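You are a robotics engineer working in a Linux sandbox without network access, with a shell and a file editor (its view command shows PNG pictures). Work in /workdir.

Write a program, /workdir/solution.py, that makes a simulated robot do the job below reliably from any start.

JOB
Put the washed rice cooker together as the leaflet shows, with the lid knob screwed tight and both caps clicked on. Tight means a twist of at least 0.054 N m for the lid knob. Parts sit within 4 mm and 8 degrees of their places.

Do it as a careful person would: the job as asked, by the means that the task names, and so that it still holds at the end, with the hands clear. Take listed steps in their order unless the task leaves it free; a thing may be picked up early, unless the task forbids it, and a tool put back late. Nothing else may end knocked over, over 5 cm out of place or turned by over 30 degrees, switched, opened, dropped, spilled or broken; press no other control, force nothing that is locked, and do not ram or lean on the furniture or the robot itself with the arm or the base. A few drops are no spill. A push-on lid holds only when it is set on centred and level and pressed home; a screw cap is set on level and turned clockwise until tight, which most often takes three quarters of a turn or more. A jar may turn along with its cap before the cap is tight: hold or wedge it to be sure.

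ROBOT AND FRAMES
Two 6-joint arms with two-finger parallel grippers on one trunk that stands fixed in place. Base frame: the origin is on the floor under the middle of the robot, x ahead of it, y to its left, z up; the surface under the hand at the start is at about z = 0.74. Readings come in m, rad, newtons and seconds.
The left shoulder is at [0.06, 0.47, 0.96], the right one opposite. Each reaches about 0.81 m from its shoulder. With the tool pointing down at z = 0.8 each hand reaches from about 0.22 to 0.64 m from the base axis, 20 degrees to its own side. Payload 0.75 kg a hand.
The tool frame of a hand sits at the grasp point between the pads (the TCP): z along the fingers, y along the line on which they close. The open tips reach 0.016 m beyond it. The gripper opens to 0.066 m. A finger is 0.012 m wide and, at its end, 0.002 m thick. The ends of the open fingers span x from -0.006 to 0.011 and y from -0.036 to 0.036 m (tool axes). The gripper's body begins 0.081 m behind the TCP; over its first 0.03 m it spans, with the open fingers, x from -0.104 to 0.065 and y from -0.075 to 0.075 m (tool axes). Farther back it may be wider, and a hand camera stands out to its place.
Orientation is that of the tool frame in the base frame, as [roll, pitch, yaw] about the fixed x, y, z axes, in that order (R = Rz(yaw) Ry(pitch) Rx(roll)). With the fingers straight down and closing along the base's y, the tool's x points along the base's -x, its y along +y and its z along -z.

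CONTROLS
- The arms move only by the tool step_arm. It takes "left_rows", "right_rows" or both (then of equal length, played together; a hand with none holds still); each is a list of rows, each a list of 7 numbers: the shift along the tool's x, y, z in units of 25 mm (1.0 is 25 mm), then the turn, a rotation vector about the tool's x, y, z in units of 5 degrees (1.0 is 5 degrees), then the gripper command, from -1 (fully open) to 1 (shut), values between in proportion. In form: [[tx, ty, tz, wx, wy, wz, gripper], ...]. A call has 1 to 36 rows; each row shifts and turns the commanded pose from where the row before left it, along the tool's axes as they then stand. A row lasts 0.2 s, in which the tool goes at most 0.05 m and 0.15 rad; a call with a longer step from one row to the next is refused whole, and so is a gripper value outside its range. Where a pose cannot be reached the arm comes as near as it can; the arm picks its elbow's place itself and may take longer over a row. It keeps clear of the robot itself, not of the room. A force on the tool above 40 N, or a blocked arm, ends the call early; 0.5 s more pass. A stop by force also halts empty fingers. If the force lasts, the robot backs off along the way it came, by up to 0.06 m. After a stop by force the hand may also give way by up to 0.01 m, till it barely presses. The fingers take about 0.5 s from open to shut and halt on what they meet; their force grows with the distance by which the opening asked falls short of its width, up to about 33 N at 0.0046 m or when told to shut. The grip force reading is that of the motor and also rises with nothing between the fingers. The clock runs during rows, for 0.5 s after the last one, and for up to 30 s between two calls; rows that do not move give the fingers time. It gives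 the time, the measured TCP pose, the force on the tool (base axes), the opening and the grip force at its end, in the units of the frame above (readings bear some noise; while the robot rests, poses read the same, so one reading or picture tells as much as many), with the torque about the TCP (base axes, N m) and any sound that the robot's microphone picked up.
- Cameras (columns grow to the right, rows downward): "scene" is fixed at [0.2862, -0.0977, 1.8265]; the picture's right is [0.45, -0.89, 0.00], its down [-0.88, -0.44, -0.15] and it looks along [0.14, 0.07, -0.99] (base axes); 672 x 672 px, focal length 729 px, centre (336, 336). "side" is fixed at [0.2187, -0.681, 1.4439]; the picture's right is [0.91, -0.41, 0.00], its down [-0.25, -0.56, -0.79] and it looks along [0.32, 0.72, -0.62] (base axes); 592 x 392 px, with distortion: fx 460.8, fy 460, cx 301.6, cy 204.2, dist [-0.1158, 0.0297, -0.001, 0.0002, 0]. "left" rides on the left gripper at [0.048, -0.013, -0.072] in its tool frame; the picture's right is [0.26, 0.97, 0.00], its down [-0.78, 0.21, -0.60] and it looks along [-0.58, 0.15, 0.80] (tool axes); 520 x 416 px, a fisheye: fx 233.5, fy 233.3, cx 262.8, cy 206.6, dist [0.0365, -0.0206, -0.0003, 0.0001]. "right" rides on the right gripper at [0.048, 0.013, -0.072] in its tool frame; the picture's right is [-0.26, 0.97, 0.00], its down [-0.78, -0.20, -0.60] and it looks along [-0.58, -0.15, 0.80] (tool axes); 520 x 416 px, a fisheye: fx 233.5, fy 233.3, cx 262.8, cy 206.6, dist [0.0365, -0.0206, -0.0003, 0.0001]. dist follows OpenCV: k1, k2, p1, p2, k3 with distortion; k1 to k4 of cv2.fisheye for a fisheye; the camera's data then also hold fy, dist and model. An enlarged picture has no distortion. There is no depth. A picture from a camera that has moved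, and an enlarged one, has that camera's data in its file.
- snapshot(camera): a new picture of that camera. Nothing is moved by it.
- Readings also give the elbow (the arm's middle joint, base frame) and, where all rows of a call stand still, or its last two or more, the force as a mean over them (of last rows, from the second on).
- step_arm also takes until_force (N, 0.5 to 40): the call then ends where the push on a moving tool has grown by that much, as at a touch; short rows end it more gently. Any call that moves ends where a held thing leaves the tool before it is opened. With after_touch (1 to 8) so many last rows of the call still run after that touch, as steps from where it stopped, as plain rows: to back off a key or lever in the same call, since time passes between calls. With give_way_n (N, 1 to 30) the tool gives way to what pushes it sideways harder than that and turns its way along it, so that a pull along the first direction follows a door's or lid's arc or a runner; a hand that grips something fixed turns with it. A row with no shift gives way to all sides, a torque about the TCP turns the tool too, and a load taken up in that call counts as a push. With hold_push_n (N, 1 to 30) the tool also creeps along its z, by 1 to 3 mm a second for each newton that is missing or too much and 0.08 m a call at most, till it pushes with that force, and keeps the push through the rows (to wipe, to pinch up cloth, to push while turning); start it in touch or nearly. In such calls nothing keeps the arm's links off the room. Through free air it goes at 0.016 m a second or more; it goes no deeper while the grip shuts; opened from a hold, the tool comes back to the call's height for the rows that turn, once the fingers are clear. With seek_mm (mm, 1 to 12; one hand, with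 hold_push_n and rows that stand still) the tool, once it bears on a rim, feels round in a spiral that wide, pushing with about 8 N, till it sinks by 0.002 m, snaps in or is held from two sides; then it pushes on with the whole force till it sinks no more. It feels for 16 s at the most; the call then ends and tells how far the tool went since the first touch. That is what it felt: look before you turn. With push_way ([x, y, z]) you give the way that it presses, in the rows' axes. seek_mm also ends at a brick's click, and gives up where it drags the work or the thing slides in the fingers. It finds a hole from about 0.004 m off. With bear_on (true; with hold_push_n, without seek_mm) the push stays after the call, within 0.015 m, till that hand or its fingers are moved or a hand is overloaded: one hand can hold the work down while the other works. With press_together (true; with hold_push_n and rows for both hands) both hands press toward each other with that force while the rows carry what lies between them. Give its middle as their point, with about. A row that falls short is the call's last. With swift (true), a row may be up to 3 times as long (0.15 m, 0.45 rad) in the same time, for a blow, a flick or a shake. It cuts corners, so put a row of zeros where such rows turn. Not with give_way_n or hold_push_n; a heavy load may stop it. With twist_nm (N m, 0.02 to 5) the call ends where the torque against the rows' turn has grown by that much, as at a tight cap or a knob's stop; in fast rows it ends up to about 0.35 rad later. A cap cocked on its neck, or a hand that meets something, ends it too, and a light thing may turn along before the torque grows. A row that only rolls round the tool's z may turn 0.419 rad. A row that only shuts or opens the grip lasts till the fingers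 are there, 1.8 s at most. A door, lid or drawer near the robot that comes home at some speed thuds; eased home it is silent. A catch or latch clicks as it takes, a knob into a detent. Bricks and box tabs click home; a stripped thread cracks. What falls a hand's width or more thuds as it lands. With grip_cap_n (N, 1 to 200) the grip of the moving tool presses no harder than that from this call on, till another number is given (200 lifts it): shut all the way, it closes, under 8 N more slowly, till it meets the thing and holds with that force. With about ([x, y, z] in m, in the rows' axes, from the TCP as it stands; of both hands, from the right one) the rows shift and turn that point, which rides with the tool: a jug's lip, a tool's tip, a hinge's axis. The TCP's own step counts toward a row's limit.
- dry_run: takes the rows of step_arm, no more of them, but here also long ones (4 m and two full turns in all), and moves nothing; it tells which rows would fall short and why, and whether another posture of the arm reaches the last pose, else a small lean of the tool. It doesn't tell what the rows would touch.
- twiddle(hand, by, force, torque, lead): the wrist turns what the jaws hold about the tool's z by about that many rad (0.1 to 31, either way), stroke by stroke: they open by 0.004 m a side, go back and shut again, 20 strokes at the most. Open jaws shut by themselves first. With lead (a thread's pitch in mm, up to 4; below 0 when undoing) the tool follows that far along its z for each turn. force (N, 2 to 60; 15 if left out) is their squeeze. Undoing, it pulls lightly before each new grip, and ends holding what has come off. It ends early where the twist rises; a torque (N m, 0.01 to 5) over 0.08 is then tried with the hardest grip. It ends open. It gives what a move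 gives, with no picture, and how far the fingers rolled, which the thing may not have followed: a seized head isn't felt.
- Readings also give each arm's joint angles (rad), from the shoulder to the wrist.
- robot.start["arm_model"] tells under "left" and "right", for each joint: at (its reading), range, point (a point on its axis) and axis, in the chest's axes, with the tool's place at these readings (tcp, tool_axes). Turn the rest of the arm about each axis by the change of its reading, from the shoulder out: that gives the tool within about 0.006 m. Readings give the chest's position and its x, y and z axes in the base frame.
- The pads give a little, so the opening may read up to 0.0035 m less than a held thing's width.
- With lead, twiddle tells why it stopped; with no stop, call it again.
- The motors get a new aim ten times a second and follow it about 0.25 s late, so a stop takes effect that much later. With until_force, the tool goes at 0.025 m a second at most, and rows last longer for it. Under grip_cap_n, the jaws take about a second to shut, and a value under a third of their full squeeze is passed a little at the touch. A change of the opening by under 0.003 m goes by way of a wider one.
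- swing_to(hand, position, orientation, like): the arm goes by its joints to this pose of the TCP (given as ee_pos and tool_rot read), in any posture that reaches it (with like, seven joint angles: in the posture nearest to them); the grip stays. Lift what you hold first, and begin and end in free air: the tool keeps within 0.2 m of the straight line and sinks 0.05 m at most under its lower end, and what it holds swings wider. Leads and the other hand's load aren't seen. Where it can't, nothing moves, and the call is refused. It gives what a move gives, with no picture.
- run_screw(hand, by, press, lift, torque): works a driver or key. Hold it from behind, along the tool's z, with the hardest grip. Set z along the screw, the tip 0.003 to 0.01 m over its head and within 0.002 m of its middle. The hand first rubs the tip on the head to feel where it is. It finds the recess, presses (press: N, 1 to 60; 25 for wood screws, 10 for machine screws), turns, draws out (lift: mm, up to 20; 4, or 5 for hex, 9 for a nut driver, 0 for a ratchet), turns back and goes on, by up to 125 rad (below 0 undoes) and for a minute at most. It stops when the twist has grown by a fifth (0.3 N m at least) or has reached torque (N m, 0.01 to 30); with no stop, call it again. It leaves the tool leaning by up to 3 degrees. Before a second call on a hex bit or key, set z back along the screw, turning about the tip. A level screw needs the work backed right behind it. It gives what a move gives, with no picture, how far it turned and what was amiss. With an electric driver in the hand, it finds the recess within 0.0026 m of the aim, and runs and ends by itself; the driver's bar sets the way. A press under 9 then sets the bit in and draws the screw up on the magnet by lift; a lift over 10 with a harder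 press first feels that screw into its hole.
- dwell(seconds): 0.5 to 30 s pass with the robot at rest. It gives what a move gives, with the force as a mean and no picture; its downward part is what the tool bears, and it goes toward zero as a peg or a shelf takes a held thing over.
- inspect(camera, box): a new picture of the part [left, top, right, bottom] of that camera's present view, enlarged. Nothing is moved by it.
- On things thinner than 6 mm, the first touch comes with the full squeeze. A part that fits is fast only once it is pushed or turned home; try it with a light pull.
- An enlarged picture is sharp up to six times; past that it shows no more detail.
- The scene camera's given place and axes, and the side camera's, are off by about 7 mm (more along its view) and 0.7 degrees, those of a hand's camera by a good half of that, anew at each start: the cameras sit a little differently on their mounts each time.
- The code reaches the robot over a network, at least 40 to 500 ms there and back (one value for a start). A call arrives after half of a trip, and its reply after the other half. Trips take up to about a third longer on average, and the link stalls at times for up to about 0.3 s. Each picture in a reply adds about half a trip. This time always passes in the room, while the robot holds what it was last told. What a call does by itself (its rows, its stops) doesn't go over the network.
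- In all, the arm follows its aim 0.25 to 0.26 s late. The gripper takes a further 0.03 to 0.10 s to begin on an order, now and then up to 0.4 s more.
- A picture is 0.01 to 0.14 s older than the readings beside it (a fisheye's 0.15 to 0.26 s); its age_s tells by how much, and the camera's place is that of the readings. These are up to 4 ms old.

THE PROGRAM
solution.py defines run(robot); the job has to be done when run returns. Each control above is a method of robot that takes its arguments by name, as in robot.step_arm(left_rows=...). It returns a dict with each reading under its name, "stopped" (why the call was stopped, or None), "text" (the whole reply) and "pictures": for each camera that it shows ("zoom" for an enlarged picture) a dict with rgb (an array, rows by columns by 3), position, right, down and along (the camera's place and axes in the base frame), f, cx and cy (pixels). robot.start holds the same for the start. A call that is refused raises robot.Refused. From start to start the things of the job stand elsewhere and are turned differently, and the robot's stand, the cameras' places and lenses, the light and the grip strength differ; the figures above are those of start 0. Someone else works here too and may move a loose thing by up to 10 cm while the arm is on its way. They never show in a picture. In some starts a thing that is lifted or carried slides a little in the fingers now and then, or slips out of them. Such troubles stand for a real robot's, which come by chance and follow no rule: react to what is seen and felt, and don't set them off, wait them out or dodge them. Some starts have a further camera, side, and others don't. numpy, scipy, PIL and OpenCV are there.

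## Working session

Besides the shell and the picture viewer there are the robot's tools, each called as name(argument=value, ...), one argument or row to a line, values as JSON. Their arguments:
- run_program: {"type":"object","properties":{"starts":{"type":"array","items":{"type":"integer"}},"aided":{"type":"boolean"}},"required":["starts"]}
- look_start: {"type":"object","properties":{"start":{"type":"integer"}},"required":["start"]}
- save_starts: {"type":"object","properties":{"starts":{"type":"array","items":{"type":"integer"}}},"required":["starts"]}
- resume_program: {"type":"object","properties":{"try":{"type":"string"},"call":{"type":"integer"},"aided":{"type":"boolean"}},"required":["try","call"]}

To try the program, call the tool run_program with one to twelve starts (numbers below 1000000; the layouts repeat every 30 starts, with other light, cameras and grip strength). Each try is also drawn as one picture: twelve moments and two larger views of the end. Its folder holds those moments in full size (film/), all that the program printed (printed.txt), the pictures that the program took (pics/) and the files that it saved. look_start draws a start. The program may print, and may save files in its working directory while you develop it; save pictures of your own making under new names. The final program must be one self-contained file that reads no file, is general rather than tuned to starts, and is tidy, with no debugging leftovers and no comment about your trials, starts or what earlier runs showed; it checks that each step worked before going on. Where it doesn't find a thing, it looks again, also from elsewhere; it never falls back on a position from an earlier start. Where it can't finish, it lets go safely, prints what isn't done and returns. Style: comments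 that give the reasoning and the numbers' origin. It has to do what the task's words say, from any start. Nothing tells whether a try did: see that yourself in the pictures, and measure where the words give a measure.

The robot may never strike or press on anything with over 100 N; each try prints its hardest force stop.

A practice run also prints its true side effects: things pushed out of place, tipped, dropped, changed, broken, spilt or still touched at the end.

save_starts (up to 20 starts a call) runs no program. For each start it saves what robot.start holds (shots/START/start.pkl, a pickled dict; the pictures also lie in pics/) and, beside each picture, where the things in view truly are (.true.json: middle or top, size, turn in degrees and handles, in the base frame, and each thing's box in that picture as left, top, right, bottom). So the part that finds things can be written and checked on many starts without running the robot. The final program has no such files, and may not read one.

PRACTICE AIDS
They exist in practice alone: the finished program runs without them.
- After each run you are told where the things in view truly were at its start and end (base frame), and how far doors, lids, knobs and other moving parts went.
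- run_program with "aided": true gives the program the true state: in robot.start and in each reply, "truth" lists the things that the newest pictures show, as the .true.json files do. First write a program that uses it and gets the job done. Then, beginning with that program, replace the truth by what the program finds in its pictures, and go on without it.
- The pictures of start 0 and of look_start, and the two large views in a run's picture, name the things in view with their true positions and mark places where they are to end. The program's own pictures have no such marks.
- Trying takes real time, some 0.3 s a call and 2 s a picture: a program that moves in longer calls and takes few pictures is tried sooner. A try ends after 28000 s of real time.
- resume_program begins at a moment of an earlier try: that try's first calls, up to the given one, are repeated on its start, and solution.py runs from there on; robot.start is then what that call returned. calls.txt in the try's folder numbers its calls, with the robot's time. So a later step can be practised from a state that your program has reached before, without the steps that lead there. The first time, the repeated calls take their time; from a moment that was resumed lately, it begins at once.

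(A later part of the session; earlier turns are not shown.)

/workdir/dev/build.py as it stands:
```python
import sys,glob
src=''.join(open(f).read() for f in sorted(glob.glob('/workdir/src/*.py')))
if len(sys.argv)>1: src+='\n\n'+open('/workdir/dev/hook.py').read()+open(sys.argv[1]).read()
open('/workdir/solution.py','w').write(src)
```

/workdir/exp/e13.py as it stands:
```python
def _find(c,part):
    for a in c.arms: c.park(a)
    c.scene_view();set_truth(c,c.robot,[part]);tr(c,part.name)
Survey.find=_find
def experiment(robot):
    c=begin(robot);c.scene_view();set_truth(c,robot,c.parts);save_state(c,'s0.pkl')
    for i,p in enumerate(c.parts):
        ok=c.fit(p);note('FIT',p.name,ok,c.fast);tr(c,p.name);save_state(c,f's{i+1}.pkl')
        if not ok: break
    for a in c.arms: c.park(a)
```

```bash
cd /workdir && cat src/75_survey.py src/80_hands.py src/90_job.py
```

```text
# ---------------------------------------------------------------- finding the parts

SEEN = 0.22  # a fit's score is 0.35 to 0.65 on the right thing, and below this on none


def raised(pose, height):
    return shift(Z * height) @ pose


def upright(pose, height):
    """The pose without its tilt, with the point at that height on its axis kept in place."""
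    return frame(turns(Z, heading(pose[:3, 0])), carry(pose, Z * height) - Z * height)


class Survey(Cell):
    """Knows where the parts are."""

    def __init__(self, robot):
        super().__init__(robot)
        self.parts = make_parts()
        self.things.update({part.name: part for part in self.parts})
        self.in_hand = None  # the arm, the part as it sits in it, and where it was taken from

    def home(self, part):
        """Where the part belongs, given where the thing that carries it is."""
        base = self.things[part.base]
        return upright(base.pose @ inverse(base.home) @ part.home, part.depth)

    def seated(self, part):
        off = part.offset(part.pose, self.home(part))
        note('off', part.name, off * 1e3)
        free_to_turn = part.name == 'lid' and self.things['lid knob'].pose is not None and self.seated(self.things['lid knob'])
        return (norm(off[:2]) < 6 * MM and -4 * MM < off[2] < part.proud + 3.5 * MM and norm(off[3:5]) < 10 * DEG and
                (abs(off[5]) < 7.5 * DEG or free_to_turn))

    def settle(self, part):
        """A seated part's height is known better than a picture tells it; a round one counts as turned like its base."""
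        home = self.home(part)
        if part.name != 'paddle holder':
            part.pose = upright(part.pose, 0)
        if part.order > 2:
            part.pose[:3, :3] = home[:3, :3]
        part.pose[2, 3] = home[2, 3]

    def screens(self, point, *without):
        return [(t.shape, t.pose) for t in self.obstacles('table', 'board', 'trunk', *without)
                if norm(t.centre - point) < t.radius + 0.15]

    def clear_view(self, point, radius):
        for arm in self.arms:
            self.park(arm)
        view = self.scene_view(point, radius)
        view.screens = self.screens(point)
        return view

    def sight_lid(self):
        """Finds the lid on the cooker from above: its middle by the knob, and its turn by the vent or the vent's cap."""
        lid, knob, cap = (self.things[name] for name in ('lid', 'lid knob', 'vent cap'))
        capped = cap.pose is not None and self.seated(cap)
        view = self.clear_view(knob.centre, 0.08)
        view.screens = []
        fit = locate([view], knob.shape, [knob.pose], sizes([4, 4, 0.01], [0.01] * 3), 0.008, level=True)
        if fit.score < SEEN:
            raise Trouble('the knob is not on the lid')
        knob.pose[:2, 3] = lid.pose[:2, 3] = fit.pose[:2, 3]
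        vent = inverse(lid.home) @ cap.home
        found = find_turn(view, lid.pose, vent, cap.shape if capped else vent_shape())
        note('lid', round(fit.score, 2), round(found.score, 2)); mark([view], knob.shape, fit.pose); mark([view], cap.shape if capped else vent_shape(), found.pose @ vent)
        if found.score < SEEN:
            raise Trouble('the vent is not to be seen')
        lid.pose = found.pose
        if capped:
            cap.pose = lid.pose @ vent


def find_turn(view, pose, place, shape):
    """The turn about its own axis at which a round thing shows a small shape that sits at a place on it."""
    poses = pose @ frame(turns(Z, np.arange(0, 360, 3) * DEG))
    worth = [view.strength(*view.edges(shape, p @ place)[2:], 1.5).sum() for p in poses]
    pose = poses[np.argmax(worth)]
    fit = refine([view], shape, pose @ place, doubts(pose @ place, pose, sizes([0.5, 0.5, 0.1], [0.1, 0.1, 5])), (8, 5, 3, 3))
    fit.pose = pose @ spin(Z * heading(carry(inverse(pose), fit.pose[:3, 3])))
    return fit


# ---------------------------------------------------------------- handling parts

KNOB_HOLD = 17.5 * MM  # high on the knob, so that the fingers pass over the vent and its cap


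def sizes(shifts, angles):
    return np.r_[np.array(shifts) * MM, np.array(angles) * DEG]


class Hands(Survey):
    """Takes parts, sets them down, presses and turns them."""

    def hand_views(self, arm, point, radius, wide=False, load=None):
        """An enlarged picture of a ball, and the whole picture if that is asked for or the ball is too near."""
        close = arm.close_view(point, radius)
        wide = wide or not close or radius > 0.6 * norm(point - arm.eye_pose()[:3, 3])
        views = [view for view in (close, wide and arm.view()) if view]
        for view in views:
            view.screens += self.screens(point, load and load.name) + ([(load.shape, view.tool @ load.pose)] if load else [])
        return views

    def sight_part(self, arm, part, loose):
        """Finds a part anew with the camera of the hand that is over it. A loose one may lean or stand at another height."""
        views = self.hand_views(arm, part.centre, part.radius + 0.014)
        spread = sizes([3, 3, 2 if loose else 0.6], [5 if loose else 0.4] * 2 + [0.1 if part.order > 2 else 6])
        spread = doubts(part.pose, frame(part.pose[:3, :3], part.centre) if part.order > 2 and tilt(part.pose) < 1 else
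                        shift(part.centre), spread)
        fit = locate(views, part.shape, [part.pose], spread, 0.008, level=True)
        note('look', part.name, round(fit.score, 2), fit.count, gap(part.pose, fit.pose) * 1e3); mark(views, part.shape, fit.pose)
        if fit.score < SEEN:
            raise Trouble(f'the {part.name} is not where it should be')
        part.pose = fit.pose

    def widest(self, part, tool, width, least):
        """The widest opening around a part that leaves the fingers room."""
        openings = np.minimum(width + np.linspace(WIDE_GAP, least, 5), OPEN)
        free = np.array([clearance(tool[None], hand_balls(o), self.obstacles(part.name), 2.5 * MM)[0] for o in openings])
        return openings[(free > free[-1] - 0.3 * MM).argmax()]

    def come_over(self, arm, tool, load=None):
        for other in self.arms:
            if other is not arm:
                self.park(other)
        self.travel(arm, arm.solve(tool), load, pace=0.03 if load else 0.045)

    def take(self, part, move):
        """Lifts a part and gives it as it sits in the hand; None if a close look calls for another grasp."""
        arm, planned = move.arm, part.pose
        TAG[0] = 'pick'
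        arm.opening = self.widest(part, move.pick, move.width, TIGHT_GAP)
        self.come_over(arm, backed(move.pick, 0.04))
        self.sight_part(arm, part, loose=not part.lies_flat)
        tool = part.pose @ move.grasp
        free = clearance(tool[None], hand_balls(move.width + TIGHT_GAP), self.obstacles(part.name))[0]
        if norm(gap(planned, part.pose)[3:]) > 12 * DEG or arm.room(arm.solve(tool)) < -0.03 or free < -1.5 * MM:
            return None
        miss = arm.lower(tool, PAD, 0.5 * MM, within=1.2 * MM, way=way_out(tool))
        note('pick miss', miss * 1e3)
        arm.grip(move.width)
        st(arm, 'shut')
        # Shutting centres the part between the pads and turns it square to them.
        off = gap(shift(PAD), inverse(tool) @ arm.pose() @ shift(PAD)) * [1, 0, 1, 0, 1, 0]
        held = part.at(inverse(move.grasp @ nudged(shift(PAD), off) @ shift(-PAD)))
        self.in_hand = arm, held, part.pose
        sunk = part.name == 'paddle' or norm(part.centre[:2] - self.home(part)[:2, 3]) < 0.02
        arm.line(raised(arm.pose(), max(0.03, sunk * part.depth + 0.015)), pace=0.012)
        st(arm, 'lifted')
        arm.check_hold(move.width)
        return held

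    def sight_held(self, views, held):
        """Finds how the part sits in the fingers: it may have slid between the pads, or turned about their line."""
        view = views[-1] if held.radius > 0.05 else views[0]
        pads = view.tool @ shift(PAD)

        def fit_from(dx, dz, angle):
            pose = pads @ frame(turns(Y, angle * DEG), [dx * MM, 0, dz * MM]) @ shift(-PAD) @ held.pose
            spread = doubts(pose, pads, sizes([1.5, 0.4, 1.5], [2, 5, 2]))
            fit = refine([view], held.shape, pose, spread, (20, 14, 9, 6, 4, 3))
            return fit.score - 0.03 * bool(dx or dz or angle), fit

        fits = [fit_from(*start) for start in itertools.product((0, -4, 4), (0, -4, 4), (0, -10, 10))]
        if max(worth for worth, _ in fits) < 0.35:
            fits += [fit_from(*start) for start in itertools.product((-9, -4, 0, 4, 9), (-9, 0, 5, 10), (-32, -20, 0, 20, 32))]
        fit = max(fits, key=lambda f: f[0])[1]
        note('held', round(fits[0][1].score, 2), round(fit.score, 2), fit.count, gap(held.pose, inverse(view.tool) @ fit.pose) * 1e3); mark([view], held.shape, fit.pose)
        if fit.score < SEEN:
            raise Trouble(f'the {held.name} sits askew in the fingers')
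        held.pose = inverse(view.tool) @ fit.pose
        for view in views:
            view.screens[-1] = (held.shape, view.tool @ held.pose)

    def sight_base(self, views, part):
        """How far the thing that will carry the part is seen from where it should be, as this arm has it."""
        base = self.things[part.base]
        wobble = 3 if part.name == 'paddle' else 0.5  # the holder hangs loosely on its tongue
        spread = sizes([2, 2, 1], [wobble, wobble, 0.01 if base.order > 2 else 1.5])
        fit = refine(views, base.shape, base.pose, doubts(base.pose, shift(base.centre), spread), (14, 9, 6, 4, 3))
        note('base', base.name, round(fit.score, 2), fit.count, gap(base.pose, fit.pose) * 1e3); mark(views, base.shape, fit.pose)
        if fit.score < SEEN and base.order <= 2:  # the round ones are mostly hidden by what goes into them
            raise Trouble(f'the {base.name} is not where it should be')
        return fit.pose @ inverse(base.pose) if fit.score > SEEN else np.eye(4)

    def put(self, part, move, held):
        """Brings the held part over its goal, looks at both, and lets it down."""
        arm, goal = move.arm, move.goal
        fitting = norm((goal - self.home(part))[:3, 3]) < 0.01
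        depth = part.depth * fitting
        TAG[0] = 'put'
        arm.heard = ''
        self.come_over(arm, raised(goal @ inverse(held.pose), depth + 0.028), held)
        for _ in range(3):
            arm.check_hold(move.width)
            arm.lower(goal @ inverse(held.pose), held.pose[:3, 3], depth + 0.014, within=3 * MM)
            views = self.hand_views(arm, carry(arm.pose() @ held.pose, held.middle * [1, 1, 0.3]), part.radius + 0.025, fitting, held)
            self.sight_held(views, held)
            aim = upright(self.sight_base(views, part) @ goal, depth) if fitting else goal
            tool = aim @ inverse(held.pose)
            if arm.room(arm.solve(raised(tool, depth))) < -0.1:
                raise Trouble(f'the {part.name} has turned too far in the fingers')
            if self.seat(arm, tool, held.pose[:3, 3], depth):
                break
            arm.line(raised(tool, depth + 0.028), pace=0.012)
        else:
            raise Trouble(f'the {part.name} would not go in')
        part.pose, part.lies_flat = goal @ inverse(aim) @ upright(arm.pose() @ held.pose, 0) if fitting else goal, not fitting
        part.pose[2, 3] = goal[2, 3]
        self.let_go(arm, part, move.width)
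        TAG[0] = 'after'
        self.sight_part(arm, part, loose=fitting)

    def seat(self, arm, goal, foot, depth):
        """Lets a part down. Where it meets a rim, it feels around under a light push till it drops in."""
        miss = arm.lower(goal, foot, depth + 1.5 * MM, within=0.6 * MM)
        note('hover', miss * 1e3)
        aside, halts, last = np.zeros(2), 0, np.inf
        while halts < 24:
            miss = arm.miss(goal, foot)
            note('  feel', miss[:3] * 1e3, halts, 'Fz', arm.reply[arm.name + '_contact_force'][2])
            height = -miss[2]
            inside = height < depth - 2.5 * MM
            if height < 1.2 * MM or (height < 2.5 * MM and halts > 1):
                return True
            if height > last - 0.5 * MM:
                halts += 1  # turns of the golden angle cover a disc evenly
                aside = 0.5 * MM * np.sqrt(max(halts - 2, 0)) * turns(Z, 2.4 * halts)[:2, 0]
            elif inside and halts:
                aside, halts = -miss[:2], 0
            last = min(last, height)
            miss[:3] = np.r_[miss[:2] + aside, -min(height, 5 * MM) * inside]
            arm.bear(arm.small_change(miss, foot), push=1.5 if inside else 3)
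        return False

    def let_go(self, arm, part, width):
        arm.bear(push=-1.5)
        arm.set_fingers(self.widest(part, arm.pose(), width, DROP_GAP))
        self.in_hand = None
        st(arm, 'open')
        arm.line(backed(arm.pose(), 0.04), pace=0.012)

    def press(self, cap, pushes):
        """Presses on a cap with the shut fingertips, harder and harder till it snaps. Tells whether it did."""
        # The tips reach 7.7 mm below the pads' middle. A press nearer to the cooker's axis is less apt to tip it.
        spot = (-3 * np.sign(cap.home[0, 3]) * (cap.order == 2), 0, cap.high[2] / MM + 7.7)
        presser = Part(cap.name, cap.shape, cap.base, (0, 0, 0), 0, 1, [(spot, axis, 0, 0) for axis in around(12)])
        place = self.home(cap)
        place[2, 3] += 1.4 * MM  # so high a cap stands until it snaps
        moves = cheapest([station(self.arms, presser, place, 0.02)] * 2, self.obstacles(cap.name), most=1)
        if not moves:
            return False
        arm, tool = moves[0].arm, moves[0].pick
        note('press', desc(moves[0]))
        TAG[0] = 'press'
        arm.opening, arm.heard = 0.004, ''
        self.come_over(arm, raised(tool, 0.03))
        arm.lower(tool, PAD, 1.5 * MM, within=1.2 * MM)
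        for push in pushes:
            arm.bear(arm.small_change(arm.miss(tool, PAD) * [1, 1, 0, 1, 1, 1], PAD), push=push)
            note('push', push, arm.miss(tool, PAD) * 1e3); st(arm)
            if 'snap' in arm.heard or arm.miss(tool, PAD)[2] > 6 * MM:  # so low, the cooker tips or the tips slid off
                break
        arm.line(raised(arm.pose(), 0.04), pace=0.006)
        return 'snap' in arm.heard

    def sweep(self, point):
        """The arm and the poses of the widest stroke about a point, anticlockwise and 3 degrees apart.

        The knob is too far off for a hand that points straight down, so the hand leans and swings round it.
        """
        best = -np.inf, None, None
        for arm, lean in itertools.product(self.arms, np.arange(20, 66, 5) * DEG):
            courses = heading(point - carry(arm.origin, arm.shoulder)) + np.arange(-60, 61, 3) * DEG
            tools = tool_pose(point, courses, lean) @ shift(-PAD)
            able = np.minimum(*[arm.room(arm.solve(raised(tools, height))) for height in (0, 0.02)]) > 0.1
            able &= clearance(tools, hand_balls(0.044), self.obstacles('lid knob', 'lid', 'vent cap')) > 0.008
            first, last = np.flatnonzero(np.r_[True, ~able[:21]])[-1], 20 + np.flatnonzero(np.r_[~able[20:], True])[0]
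            if (last - first) * 3 * DEG - 0.6 * lean > best[0] and last - first > 3:
                best = (last - first) * 3 * DEG - 0.6 * lean, arm, tools[first:last]
        if best[1] is None:
            raise Trouble('the knob is out of reach')
        return best[1:]

    def turn_knob(self, axis, angle, push):
        """Turns the knob about an upright axis, stroke by stroke, pressing it down. Gives how far the hand turned it."""
        point = axis + Z * KNOB_HOLD
        arm, tools = self.sweep(point)
        span = (len(tools) - 1) * 3 * DEG
        strokes = int(np.ceil(abs(angle) / span))
        middle = shift(-point) @ nudged(tools[0], np.r_[0, 0, 0, Z * 0]) 
        middle = spin(Z * span / 2) @ middle
        path = frame(turns(Z, np.linspace(-0.5, 0.5, len(tools)) * angle / strokes), point) @ middle
        note('strokes', arm.name, strokes, angle / strokes / DEG, 'lean', 180 - tilt(path[0]) / DEG)
        arm.opening, turned = 0.044, 0.0
        self.come_over(arm, raised(path[0], 0.03))
        for stroke in range(strokes):
            if stroke:
                arm.follow(arm.solve(raised(path[::-1], 3 * MM)))
            miss = arm.lower(path[0], PAD, 1 * MM, within=1.5 * MM)
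            arm.grip(0.032)
            arm.bear(push=push)
            st(arm, 'push')
            before = arm.pose()
            arm.follow(arm.solve(raised(path[1:], -miss[2])), pace=0.024 if abs(angle) > 0.5 else 0.006, push=push)
            st(arm, 'turn')
            turned += gap(before, arm.pose())[5]
            arm.follow([arm.joints])
            arm.set_fingers(0.044)
        arm.line(raised(arm.pose(), 0.03), pace=0.012)
        return turned


# ---------------------------------------------------------------- the job

THREAD = 1080 * DEG  # the knob starts 3 mm above its seat and sinks 1 mm a turn


class Job(Hands):
    """Fits the parts in the leaflet's order and checks each."""

    def __init__(self, robot):
        super().__init__(robot)
        self.fast = set()  # the caps that have snapped, and the knob once it is tight
        self.wound = 0.0  # how far the knob has been screwed on

    def bring_home(self, part):
        """Makes the next move that the part needs."""
        goal = raised(self.home(part), part.proud)
        if part.name == 'lid':
            goal = goal @ spin(Z * 3 * DEG)  # the knob will drag it round by about as much
        moves = plan(self.arms, part, self.obstacles(part.name), goal)
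        if part.name == 'vent cap' and (not moves or moves[-1].cost > VENT_LIMIT) and abs(self.lid_turn()) < 0.5:
            return self.screw(self.handy_turn(part))
        if not moves:
            raise Trouble(f'no way to take the {part.name} to its place')
        note('=====', part.name, *[desc(m) for m in moves])
        try:
            held = self.take(part, moves[0])
            if held:
                self.put(part, moves[0], held)
                if 'snap' in moves[0].arm.heard:
                    self.fast.add(part.name)
        except Trouble:
            part.shun(moves[0].row)
            raise

    def lid_turn(self):
        return wrap(heading(self.things['lid'].pose[:3, 0]) - heading(self.things['cooker'].pose[:3, 0]))

    def handy_turn(self, cap):
        """Behind the knob the vent may be out of reach. This is the turn of the lid that brings it best to hand."""
        lid, costs = self.things['lid'], {}
        for angle in np.array([-60, 60, -90, 90, -120, 120]) * DEG:
            turned = lid.at(lid.pose @ spin(Z * (angle - self.lid_turn())))
            goal = raised(turned.pose @ inverse(lid.home) @ cap.home, cap.proud)
            moves = plan(self.arms, cap, self.obstacles(cap.name, 'lid') + [turned], goal)
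            costs[angle] = sum(move.cost + MOVE_COST for move in moves) + abs(angle) if moves else np.inf
        note('handy', costs)
        return min(costs, key=costs.get)

    def screw(self, wanted=0.0):
        """Screws the knob tight, and leaves the lid centred and at the wanted turn.

        The lid is held by nothing but its friction under the hand's push, so it turns along as soon as the twist
        passes that friction's. This shows that the knob is tight and keeps the thread from harm.
        """
        lid, knob, cooker = (self.things[name] for name in ('lid', 'lid knob', 'cooker'))
        TAG[0] = 'screw'
        self.sight_lid()
        aside, proven = np.zeros(3), False
        for _ in range(16):
            before, off_centre = self.lid_turn(), (lid.pose - cooker.pose)[:3, 3] * [1, 1, 0]
            off = wrap(before - wanted)
            if proven and abs(off) < (10 if wanted else 3) * DEG and (wanted or norm(off_centre) < 2 * MM):
                return
            if knob.name not in self.fast:
                angle, push = -np.clip(max(THREAD - self.wound + 5 * DEG, (self.wound - THREAD) / 2), 15 * DEG, 330 * DEG), 6
            elif off > 4 * DEG:
                angle, push = -off, 10
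            else:  # back, with no push, to a little beyond its place, so that the last turn is a tightening one
                angle, push = 8 * DEG - off, 0
            axis = np.r_[cooker.pose[:2, 3], knob.home[2, 3]] + aside
            turned = self.turn_knob(axis, angle, push)
            self.sight_lid()
            followed = wrap(self.lid_turn() - before - turned / 2) + turned / 2
            self.wound -= turned - followed
            note('TURNED', np.array([turned, followed, self.wound, self.lid_turn()]) / DEG, 'centre', (lid.pose - cooker.pose)[:2, 3] * 1e3); tr(self)
            proven = angle < 0 and push > 6 and followed / turned > 0.6
            if followed / turned > 0.6 or -followed > 4 * DEG - 0.02 * turned:
                self.fast.add(knob.name)
            else:
                self.fast.discard(knob.name)
            aside = np.clip(aside - 0.5 * (lid.pose - cooker.pose)[:3, 3] * [1, 1, 0], -3 * MM, 3 * MM)
        raise Trouble('the knob would not come tight with the lid in place')

    def fit(self, part):
        """Goes on with a part until it is in its place and fast. Tells whether it is."""
        for _ in range(10):
            try:
                if part.pose is None:
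                    self.find(part)
                if not self.seated(part):
                    self.fast.discard(part.name)
                    self.bring_home(part)
                    continue
                self.settle(part)
                if part.name == 'lid knob' and part.name not in self.fast:
                    self.screw()
                if part.name.endswith('cap') and part.name not in self.fast and self.press(part, (4, 7, 10, 13, 16)):
                    self.fast.add(part.name)
                if part.name == 'vent cap' and abs(self.lid_turn()) > 4 * DEG:
                    self.screw()
                return True
            except Trouble as trouble:
                print(f'{part.name}: {trouble}; looking again'); note('TROUBLE', trouble)
                self.recover()
                part.pose = None
        return False

    def recover(self):
        """Sets down what a hand still holds where it came from, and frees both hands."""
        if self.in_hand:
            arm, held, origin = self.in_hand
            self.in_hand = None
            try:
                arm.check_hold(arm.width)
                tool = origin @ inverse(held.pose)
                arm.line(raised(arm.pose(), 0.02), pace=0.012)
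                self.come_over(arm, raised(tool, held.depth + 0.02), held)
                arm.lower(tool, PAD, 1.5 * MM)
            except Trouble:
                pass
        for arm in self.arms:
            for _ in range(3):
                try:
                    if not self.parked(arm):
                        arm.set_fingers(arm.width + 0.008)
                        arm.line(backed(arm.pose(), 0.04), pace=0.012)
                        self.park(arm)
                    break
                except Trouble:
                    pass
```

```bash
cd /workdir && python3 dev/build.py exp/e13.py && git add -A src dev exp >/dev/null 2>&1; git commit -qm "state before first full run" 2>&1 | tail -1
```

```text
bash: line 125: git: command not found
```

run_program(
  starts=[2,20,6,4],
  aided=true,
)

```text
start 2: the program ran to its end; ended at 865 s after 487 calls; force stops 0; side effects: none; picture: runs/027_start2/film.png
truly, at the start (base frame, m): inner pot middle [0.586, 0.279, 0.789], turned -90.0 degrees; steam basket middle [0.419, 0.279, 0.768], turned -90.0 degrees; cooker lid middle [0.542, -0.163, 0.769], turned -35.0 degrees; drip cup middle [0.413, -0.013, 0.769], turned -124.0 degrees; paddle holder middle [0.392, -0.063, 0.771], turned -93.0 degrees; rice paddle middle [0.406, -0.222, 0.824], turned -90.0 degrees; lid knob middle [0.324, -0.158, 0.757], turned 102.0 degrees; vent cap middle [0.414, -0.189, 0.757], turned -32.0 degrees; switch cap middle [0.356, 0.08, 0.757], turned 114.0 degrees; walnut board middle [0.501, 0.054, 0.761], turned -90.0 degrees; rice cooker middle [0.551, 0.065, 0.802], turned -90.0 degrees; tamari flask middle [0.366, -0.355, 0.756], turned -87.0 degrees; mirin flask middle [0.441, -0.355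, 0.756], turned -94.0 degrees
truly, at the end (base frame, m): inner pot middle [0.566, 0.053, 0.834], turned -136.0 degrees; steam basket middle [0.565, 0.054, 0.867], turned -49.0 degrees; cooker lid middle [0.564, 0.054, 0.889], turned -88.0 degrees; drip cup middle [0.569, 0.153, 0.819], turned -91.0 degrees; paddle holder middle [0.392, -0.064, 0.771], turned -93.0 degrees; rice paddle middle [0.406, -0.222, 0.824], turned -90.0 degrees; lid knob middle [0.564, 0.054, 0.908], turned 170.0 degrees; vent cap middle [0.606, 0.056, 0.904], turned 102.0 degrees; switch cap middle [0.47, 0.055, 0.801], turned 89.0 degrees; tamari flask middle [0.366, -0.355, 0.756], turned -87.0 degrees; brown carton left bottom flap middle [0.386, -0.525, 0.748], turned to 0.0 degrees (shut 90.0, open 0.0); brown carton front bottom flap middle [0.382, -0.555, 0.742], turned to 0.0 degrees (shut 90.0, open 0.0); mirin flask middle [0.441, -0.355, 0.756], turned -94.0 degrees; dinner tray middle [0.444, 0.534, 0.749], turned -90.0 degrees; brown carton left wall middle [0.466, -0.525, 0.748], turned to 2.0 degrees (shut 90.0, open 0.0); brown carton middle [0.466, -0.555, 0.742], turned -90.0 degrees
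truly, parts that move: brown carton left bottom flap turns from 90 (shut) to 0 (open) degrees: 0 at the start, 0 to 0 on the way, 0 at the end; brown carton front bottom flap turns from 90 (shut) to 0 (open) degrees: 0 at the start, 0 to 0 on the way, 0 at the end; brown carton left wall turns from 90 (shut) to 0 (open) degrees: 2 at the start, 2 to 2 on the way, 2 at the end
vent cap: the fingers do not hold it; looking again
vent cap: the vent cap is not where it should be; looking again
vent cap: the vent is not to be seen; looking again
vent cap: the vent is not to be seen; looking again
vent cap: the vent is not to be seen; looking again
vent cap: the vent is not to be seen; looking again
vent cap: the vent is not to be seen; looking again
vent cap: the vent is not to be seen; looking again
vent cap: the vent is not to be seen; looking again

start 20: the program ran to its end; ended at 896 s after 517 calls; force stops 0; side effects: none; picture: runs/027_start20/film.png
truly, at the start (base frame, m): inner pot middle [0.586, 0.279, 0.789], turned -90.0 degrees; steam basket middle [0.419, 0.279, 0.768], turned -90.0 degrees; cooker lid middle [0.55, -0.168, 0.769], turned -157.0 degrees; drip cup middle [0.348, 0.114, 0.769], turned -76.0 degrees; paddle holder middle [0.349, -0.158, 0.771], turned 26.0 degrees; rice paddle middle [0.406, -0.222, 0.824], turned -90.0 degrees; lid knob middle [0.338, -0.239, 0.761], turned -44.0 degrees; vent cap middle [0.397, 0.1, 0.757], turned 78.0 degrees; switch cap middle [0.361, -0.003, 0.757], turned 104.0 degrees; mirin flask middle [0.441, -0.355, 0.756], turned -94.0 degrees; tamari flask middle [0.366, -0.355, 0.756], turned -87.0 degrees; starch packet middle [0.521, -0.353, 0.758], turned -85.0 degrees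; walnut board middle [0.501, 0.054, 0.761], turned -90.0 degrees; rice cooker middle [0.551, 0.065, 0.802], turned -90.0 degrees; sesame tin middle [0.606, -0.31, 0.759], turned -82.0 degrees; ginger tin middle [0.611, -0.39, 0.76], turned -102.0 degrees
truly, at the end (base frame, m): inner pot middle [0.566, 0.054, 0.834], turned -61.0 degrees; steam basket middle [0.565, 0.055, 0.867], turned -47.0 degrees; cooker lid middle [0.565, 0.055, 0.889], turned -89.0 degrees; drip cup middle [0.568, 0.154, 0.819], turned -90.0 degrees; paddle holder middle [0.349, -0.158, 0.771], turned 26.0 degrees; rice paddle middle [0.406, -0.222, 0.824], turned -90.0 degrees; lid knob middle [0.565, 0.055, 0.908], turned 31.0 degrees; vent cap middle [0.603, 0.061, 0.904], turned -26.0 degrees; switch cap middle [0.469, 0.054, 0.801], turned 89.0 degrees; tamari flask middle [0.366, -0.355, 0.756], turned -87.0 degrees; brown carton left bottom flap middle [0.386, -0.525, 0.748], turned to 0.0 degrees (shut 90.0, open 0.0); brown carton front bottom flap middle [0.382, -0.555, 0.742], turned to 0.0 degrees (shut 90.0, open 0.0); mirin flask middle [0.441, -0.355, 0.756], turned -94.0 degrees; dinner tray middle [0.444, 0.534, 0.749], turned -90.0 degrees; brown carton left wall middle [0.466, -0.525, 0.748], turned to 2.0 degrees (shut 90.0, open 0.0); brown carton middle [0.466, -0.555, 0.742], turned -90.0 degrees
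truly, parts that move: brown carton left bottom flap turns from 90 (shut) to 0 (open) degrees: 0 at the start, 0 to 0 on the way, 0 at the end; brown carton front bottom flap turns from 90 (shut) to 0 (open) degrees: 0 at the start, 0 to 0 on the way, 0 at the end; brown carton left wall turns from 90 (shut) to 0 (open) degrees: 2 at the start, 2 to 2 on the way, 2 at the end
vent cap: the vent cap has turned too far in the fingers; looking again
vent cap: the vent cap has turned too far in the fingers; looking again
vent cap: the vent cap is not where it should be; looking again
vent cap: the vent is not to be seen; looking again
vent cap: the vent is not to be seen; looking again
vent cap: the vent is not to be seen; looking again
vent cap: the vent is not to be seen; looking again
vent cap: the vent is not to be seen; looking again
vent cap: the vent is not to be seen; looking again
vent cap: the vent is not to be seen; looking again

start 6: the program ran to its end; ended at 743 s after 424 calls; force stops 0; side effects: none; picture: runs/027_start6/film.png
truly, at the start (base frame, m): inner pot middle [0.536, 0.329, 0.789], turned -90.0 degrees; steam basket middle [0.324, 0.322, 0.768], turned -76.0 degrees; cooker lid middle [0.506, -0.135, 0.769], turned 16.0 degrees; drip cup middle [0.352, 0.147, 0.769], turned 101.0 degrees; paddle holder middle [0.298, -0.108, 0.771], turned 116.0 degrees; rice paddle middle [0.356, -0.172, 0.824], turned -90.0 degrees; lid knob middle [0.36, 0.007, 0.761], turned 96.0 degrees; vent cap middle [0.343, 0.213, 0.757], turned 143.0 degrees; switch cap middle [0.375, -0.113, 0.757], turned 72.0 degrees; tamari flask middle [0.316, -0.305, 0.756], turned -87.0 degrees; mirin flask middle [0.391, -0.305, 0.756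], turned -94.0 degrees; rice cooker middle [0.501, 0.115, 0.802], turned -90.0 degrees; walnut board middle [0.451, 0.104, 0.761], turned -90.0 degrees; starch packet middle [0.471, -0.303, 0.758], turned -85.0 degrees; sesame tin middle [0.556, -0.26, 0.759], turned -82.0 degrees; ginger tin middle [0.561, -0.34, 0.76], turned -102.0 degrees
truly, at the end (base frame, m): inner pot middle [0.536, 0.329, 0.789], turned -90.0 degrees; steam basket middle [0.324, 0.322, 0.768], turned -76.0 degrees; cooker lid middle [0.506, -0.135, 0.769], turned 16.0 degrees; drip cup middle [0.331, 0.137, 0.769], turned 99.0 degrees; paddle holder middle [0.299, -0.108, 0.771], turned 116.0 degrees; rice paddle middle [0.357, -0.172, 0.824], turned -90.0 degrees; lid knob middle [0.36, 0.007, 0.761], turned 96.0 degrees; vent cap middle [0.343, 0.213, 0.757], turned 143.0 degrees; switch cap middle [0.419, 0.104, 0.801], turned 91.0 degrees; brown carton left bottom flap middle [0.336, -0.475, 0.748], turned to 0.0 degrees (shut 90.0, open 0.0); brown carton front bottom flap middle [0.332, -0.505, 0.742], turned to 0.0 degrees (shut 90.0, open 0.0); brown carton left wall middle [0.416, -0.475, 0.748], turned to 2.0 degrees (shut 90.0, open 0.0); tamari flask middle [0.316, -0.305, 0.756], turned -87.0 degrees; brown carton middle [0.416, -0.505, 0.742], turned -90.0 degrees; dinner tray middle [0.394, 0.584, 0.749], turned -90.0 degrees; mirin flask middle [0.391, -0.305, 0.756], turned -94.0 degrees
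truly, parts that move: brown carton left bottom flap turns from 90 (shut) to 0 (open) degrees: 0 at the start, 0 to 0 on the way, 0 at the end; brown carton front bottom flap turns from 90 (shut) to 0 (open) degrees: 0 at the start, 0 to 0 on the way, 0 at the end; brown carton left wall turns from 90 (shut) to 0 (open) degrees: 2 at the start, 2 to 2 on the way, 2 at the end
drip cup: the cooker is not where it should be; looking again
drip cup: the cooker is not where it should be; looking again
drip cup: the cooker is not where it should be; looking again
drip cup: the cooker is not where it should be; looking again
drip cup: the cooker is not where it should be; looking again
drip cup: the cooker is not where it should be; looking again
drip cup: the cooker is not where it should be; looking again
drip cup: the cooker is not where it should be; looking again
drip cup: the cooker is not where it should be; looking again
drip cup: the cooker is not where it should be; looking again

start 4: the program ran to its end; ended at 871 s after 403 calls; force stops 7, the hardest at 40 N; side effects: none; picture: runs/027_start4/film.png
truly, at the start (base frame, m): inner pot middle [0.536, 0.229, 0.789], turned -90.0 degrees; steam basket middle [0.369, 0.229, 0.768], turned -90.0 degrees; cooker lid middle [0.583, -0.185, 0.769], turned -91.0 degrees; drip cup middle [0.313, -0.045, 0.769], turned 96.0 degrees; paddle holder middle [0.292, 0.008, 0.771], turned -106.0 degrees; rice paddle middle [0.356, -0.272, 0.824], turned -90.0 degrees; lid knob middle [0.352, -0.201, 0.761], turned 173.0 degrees; vent cap middle [0.354, -0.003, 0.757], turned -92.0 degrees; switch cap middle [0.458, -0.149, 0.757], turned 161.0 degrees; rice cooker middle [0.501, 0.015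, 0.802], turned -90.0 degrees; walnut board middle [0.451, 0.004, 0.761], turned -90.0 degrees; mirin flask middle [0.391, -0.405, 0.756], turned -94.0 degrees; tamari flask middle [0.316, -0.405, 0.756], turned -87.0 degrees; starch packet middle [0.471, -0.403, 0.758], turned -85.0 degrees; sesame tin middle [0.556, -0.36, 0.759], turned -82.0 degrees; ginger tin middle [0.561, -0.44, 0.76], turned -102.0 degrees
truly, at the end (base frame, m): inner pot middle [0.514, 0.006, 0.834], turned 159.0 degrees; steam basket middle [0.513, 0.008, 0.867], turned -176.0 degrees; cooker lid middle [0.513, 0.009, 0.889], turned -148.0 degrees; drip cup middle [0.516, 0.105, 0.819], turned 90.0 degrees; paddle holder middle [0.292, 0.008, 0.771], turned -106.0 degrees; rice paddle middle [0.357, -0.272, 0.824], turned -90.0 degrees; lid knob middle [0.513, 0.009, 0.908], turned -179.0 degrees; vent cap middle [0.561, -0.013, 0.89], turned -157.0 degrees; switch cap middle [0.419, 0.004, 0.801], turned 89.0 degrees; tamari flask middle [0.316, -0.405, 0.756], turned -87.0 degrees; mirin flask middle [0.391, -0.405, 0.756], turned -94.0 degrees; dinner tray middle [0.394, 0.484, 0.749], turned -90.0 degrees; brown carton left bottom flap middle [0.336, -0.575, 0.748], turned to 0.0 degrees (shut 90.0, open 0.0); starch packet middle [0.471, -0.403, 0.758], turned -85.0 degrees; brown carton front bottom flap middle [0.332, -0.605, 0.742], turned to 0.0 degrees (shut 90.0, open 0.0); brown carton left wall middle [0.416, -0.575, 0.748], turned to 2.0 degrees (shut 90.0, open 0.0)
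truly, parts that move: brown carton left bottom flap turns from 90 (shut) to 0 (open) degrees: 0 at the start, 0 to 0 on the way, 0 at the end; brown carton front bottom flap turns from 90 (shut) to 0 (open) degrees: 0 at the start, 0 to 0 on the way, 0 at the end; brown carton left wall turns from 90 (shut) to 0 (open) degrees: 2 at the start, 2 to 2 on the way, 2 at the end
vent cap: stopped in row 3 (left hand): the force on the tool passed its limit at 40 N (the readings are from after the stop); the commanded pose is now the measured one; looking again
vent cap: stopped in row 7 (left hand): the force on the tool passed its limit at 40 N (the readings are from after the stop); the commanded pose is now the measured one; looking again
vent cap: no way to take the vent cap to its place; looking again
vent cap: no way to take the vent cap to its place; looking again
vent cap: no way to take the vent cap to its place; looking again
vent cap: no way to take the vent cap to its place; looking again
vent cap: no way to take the vent cap to its place; looking again
```

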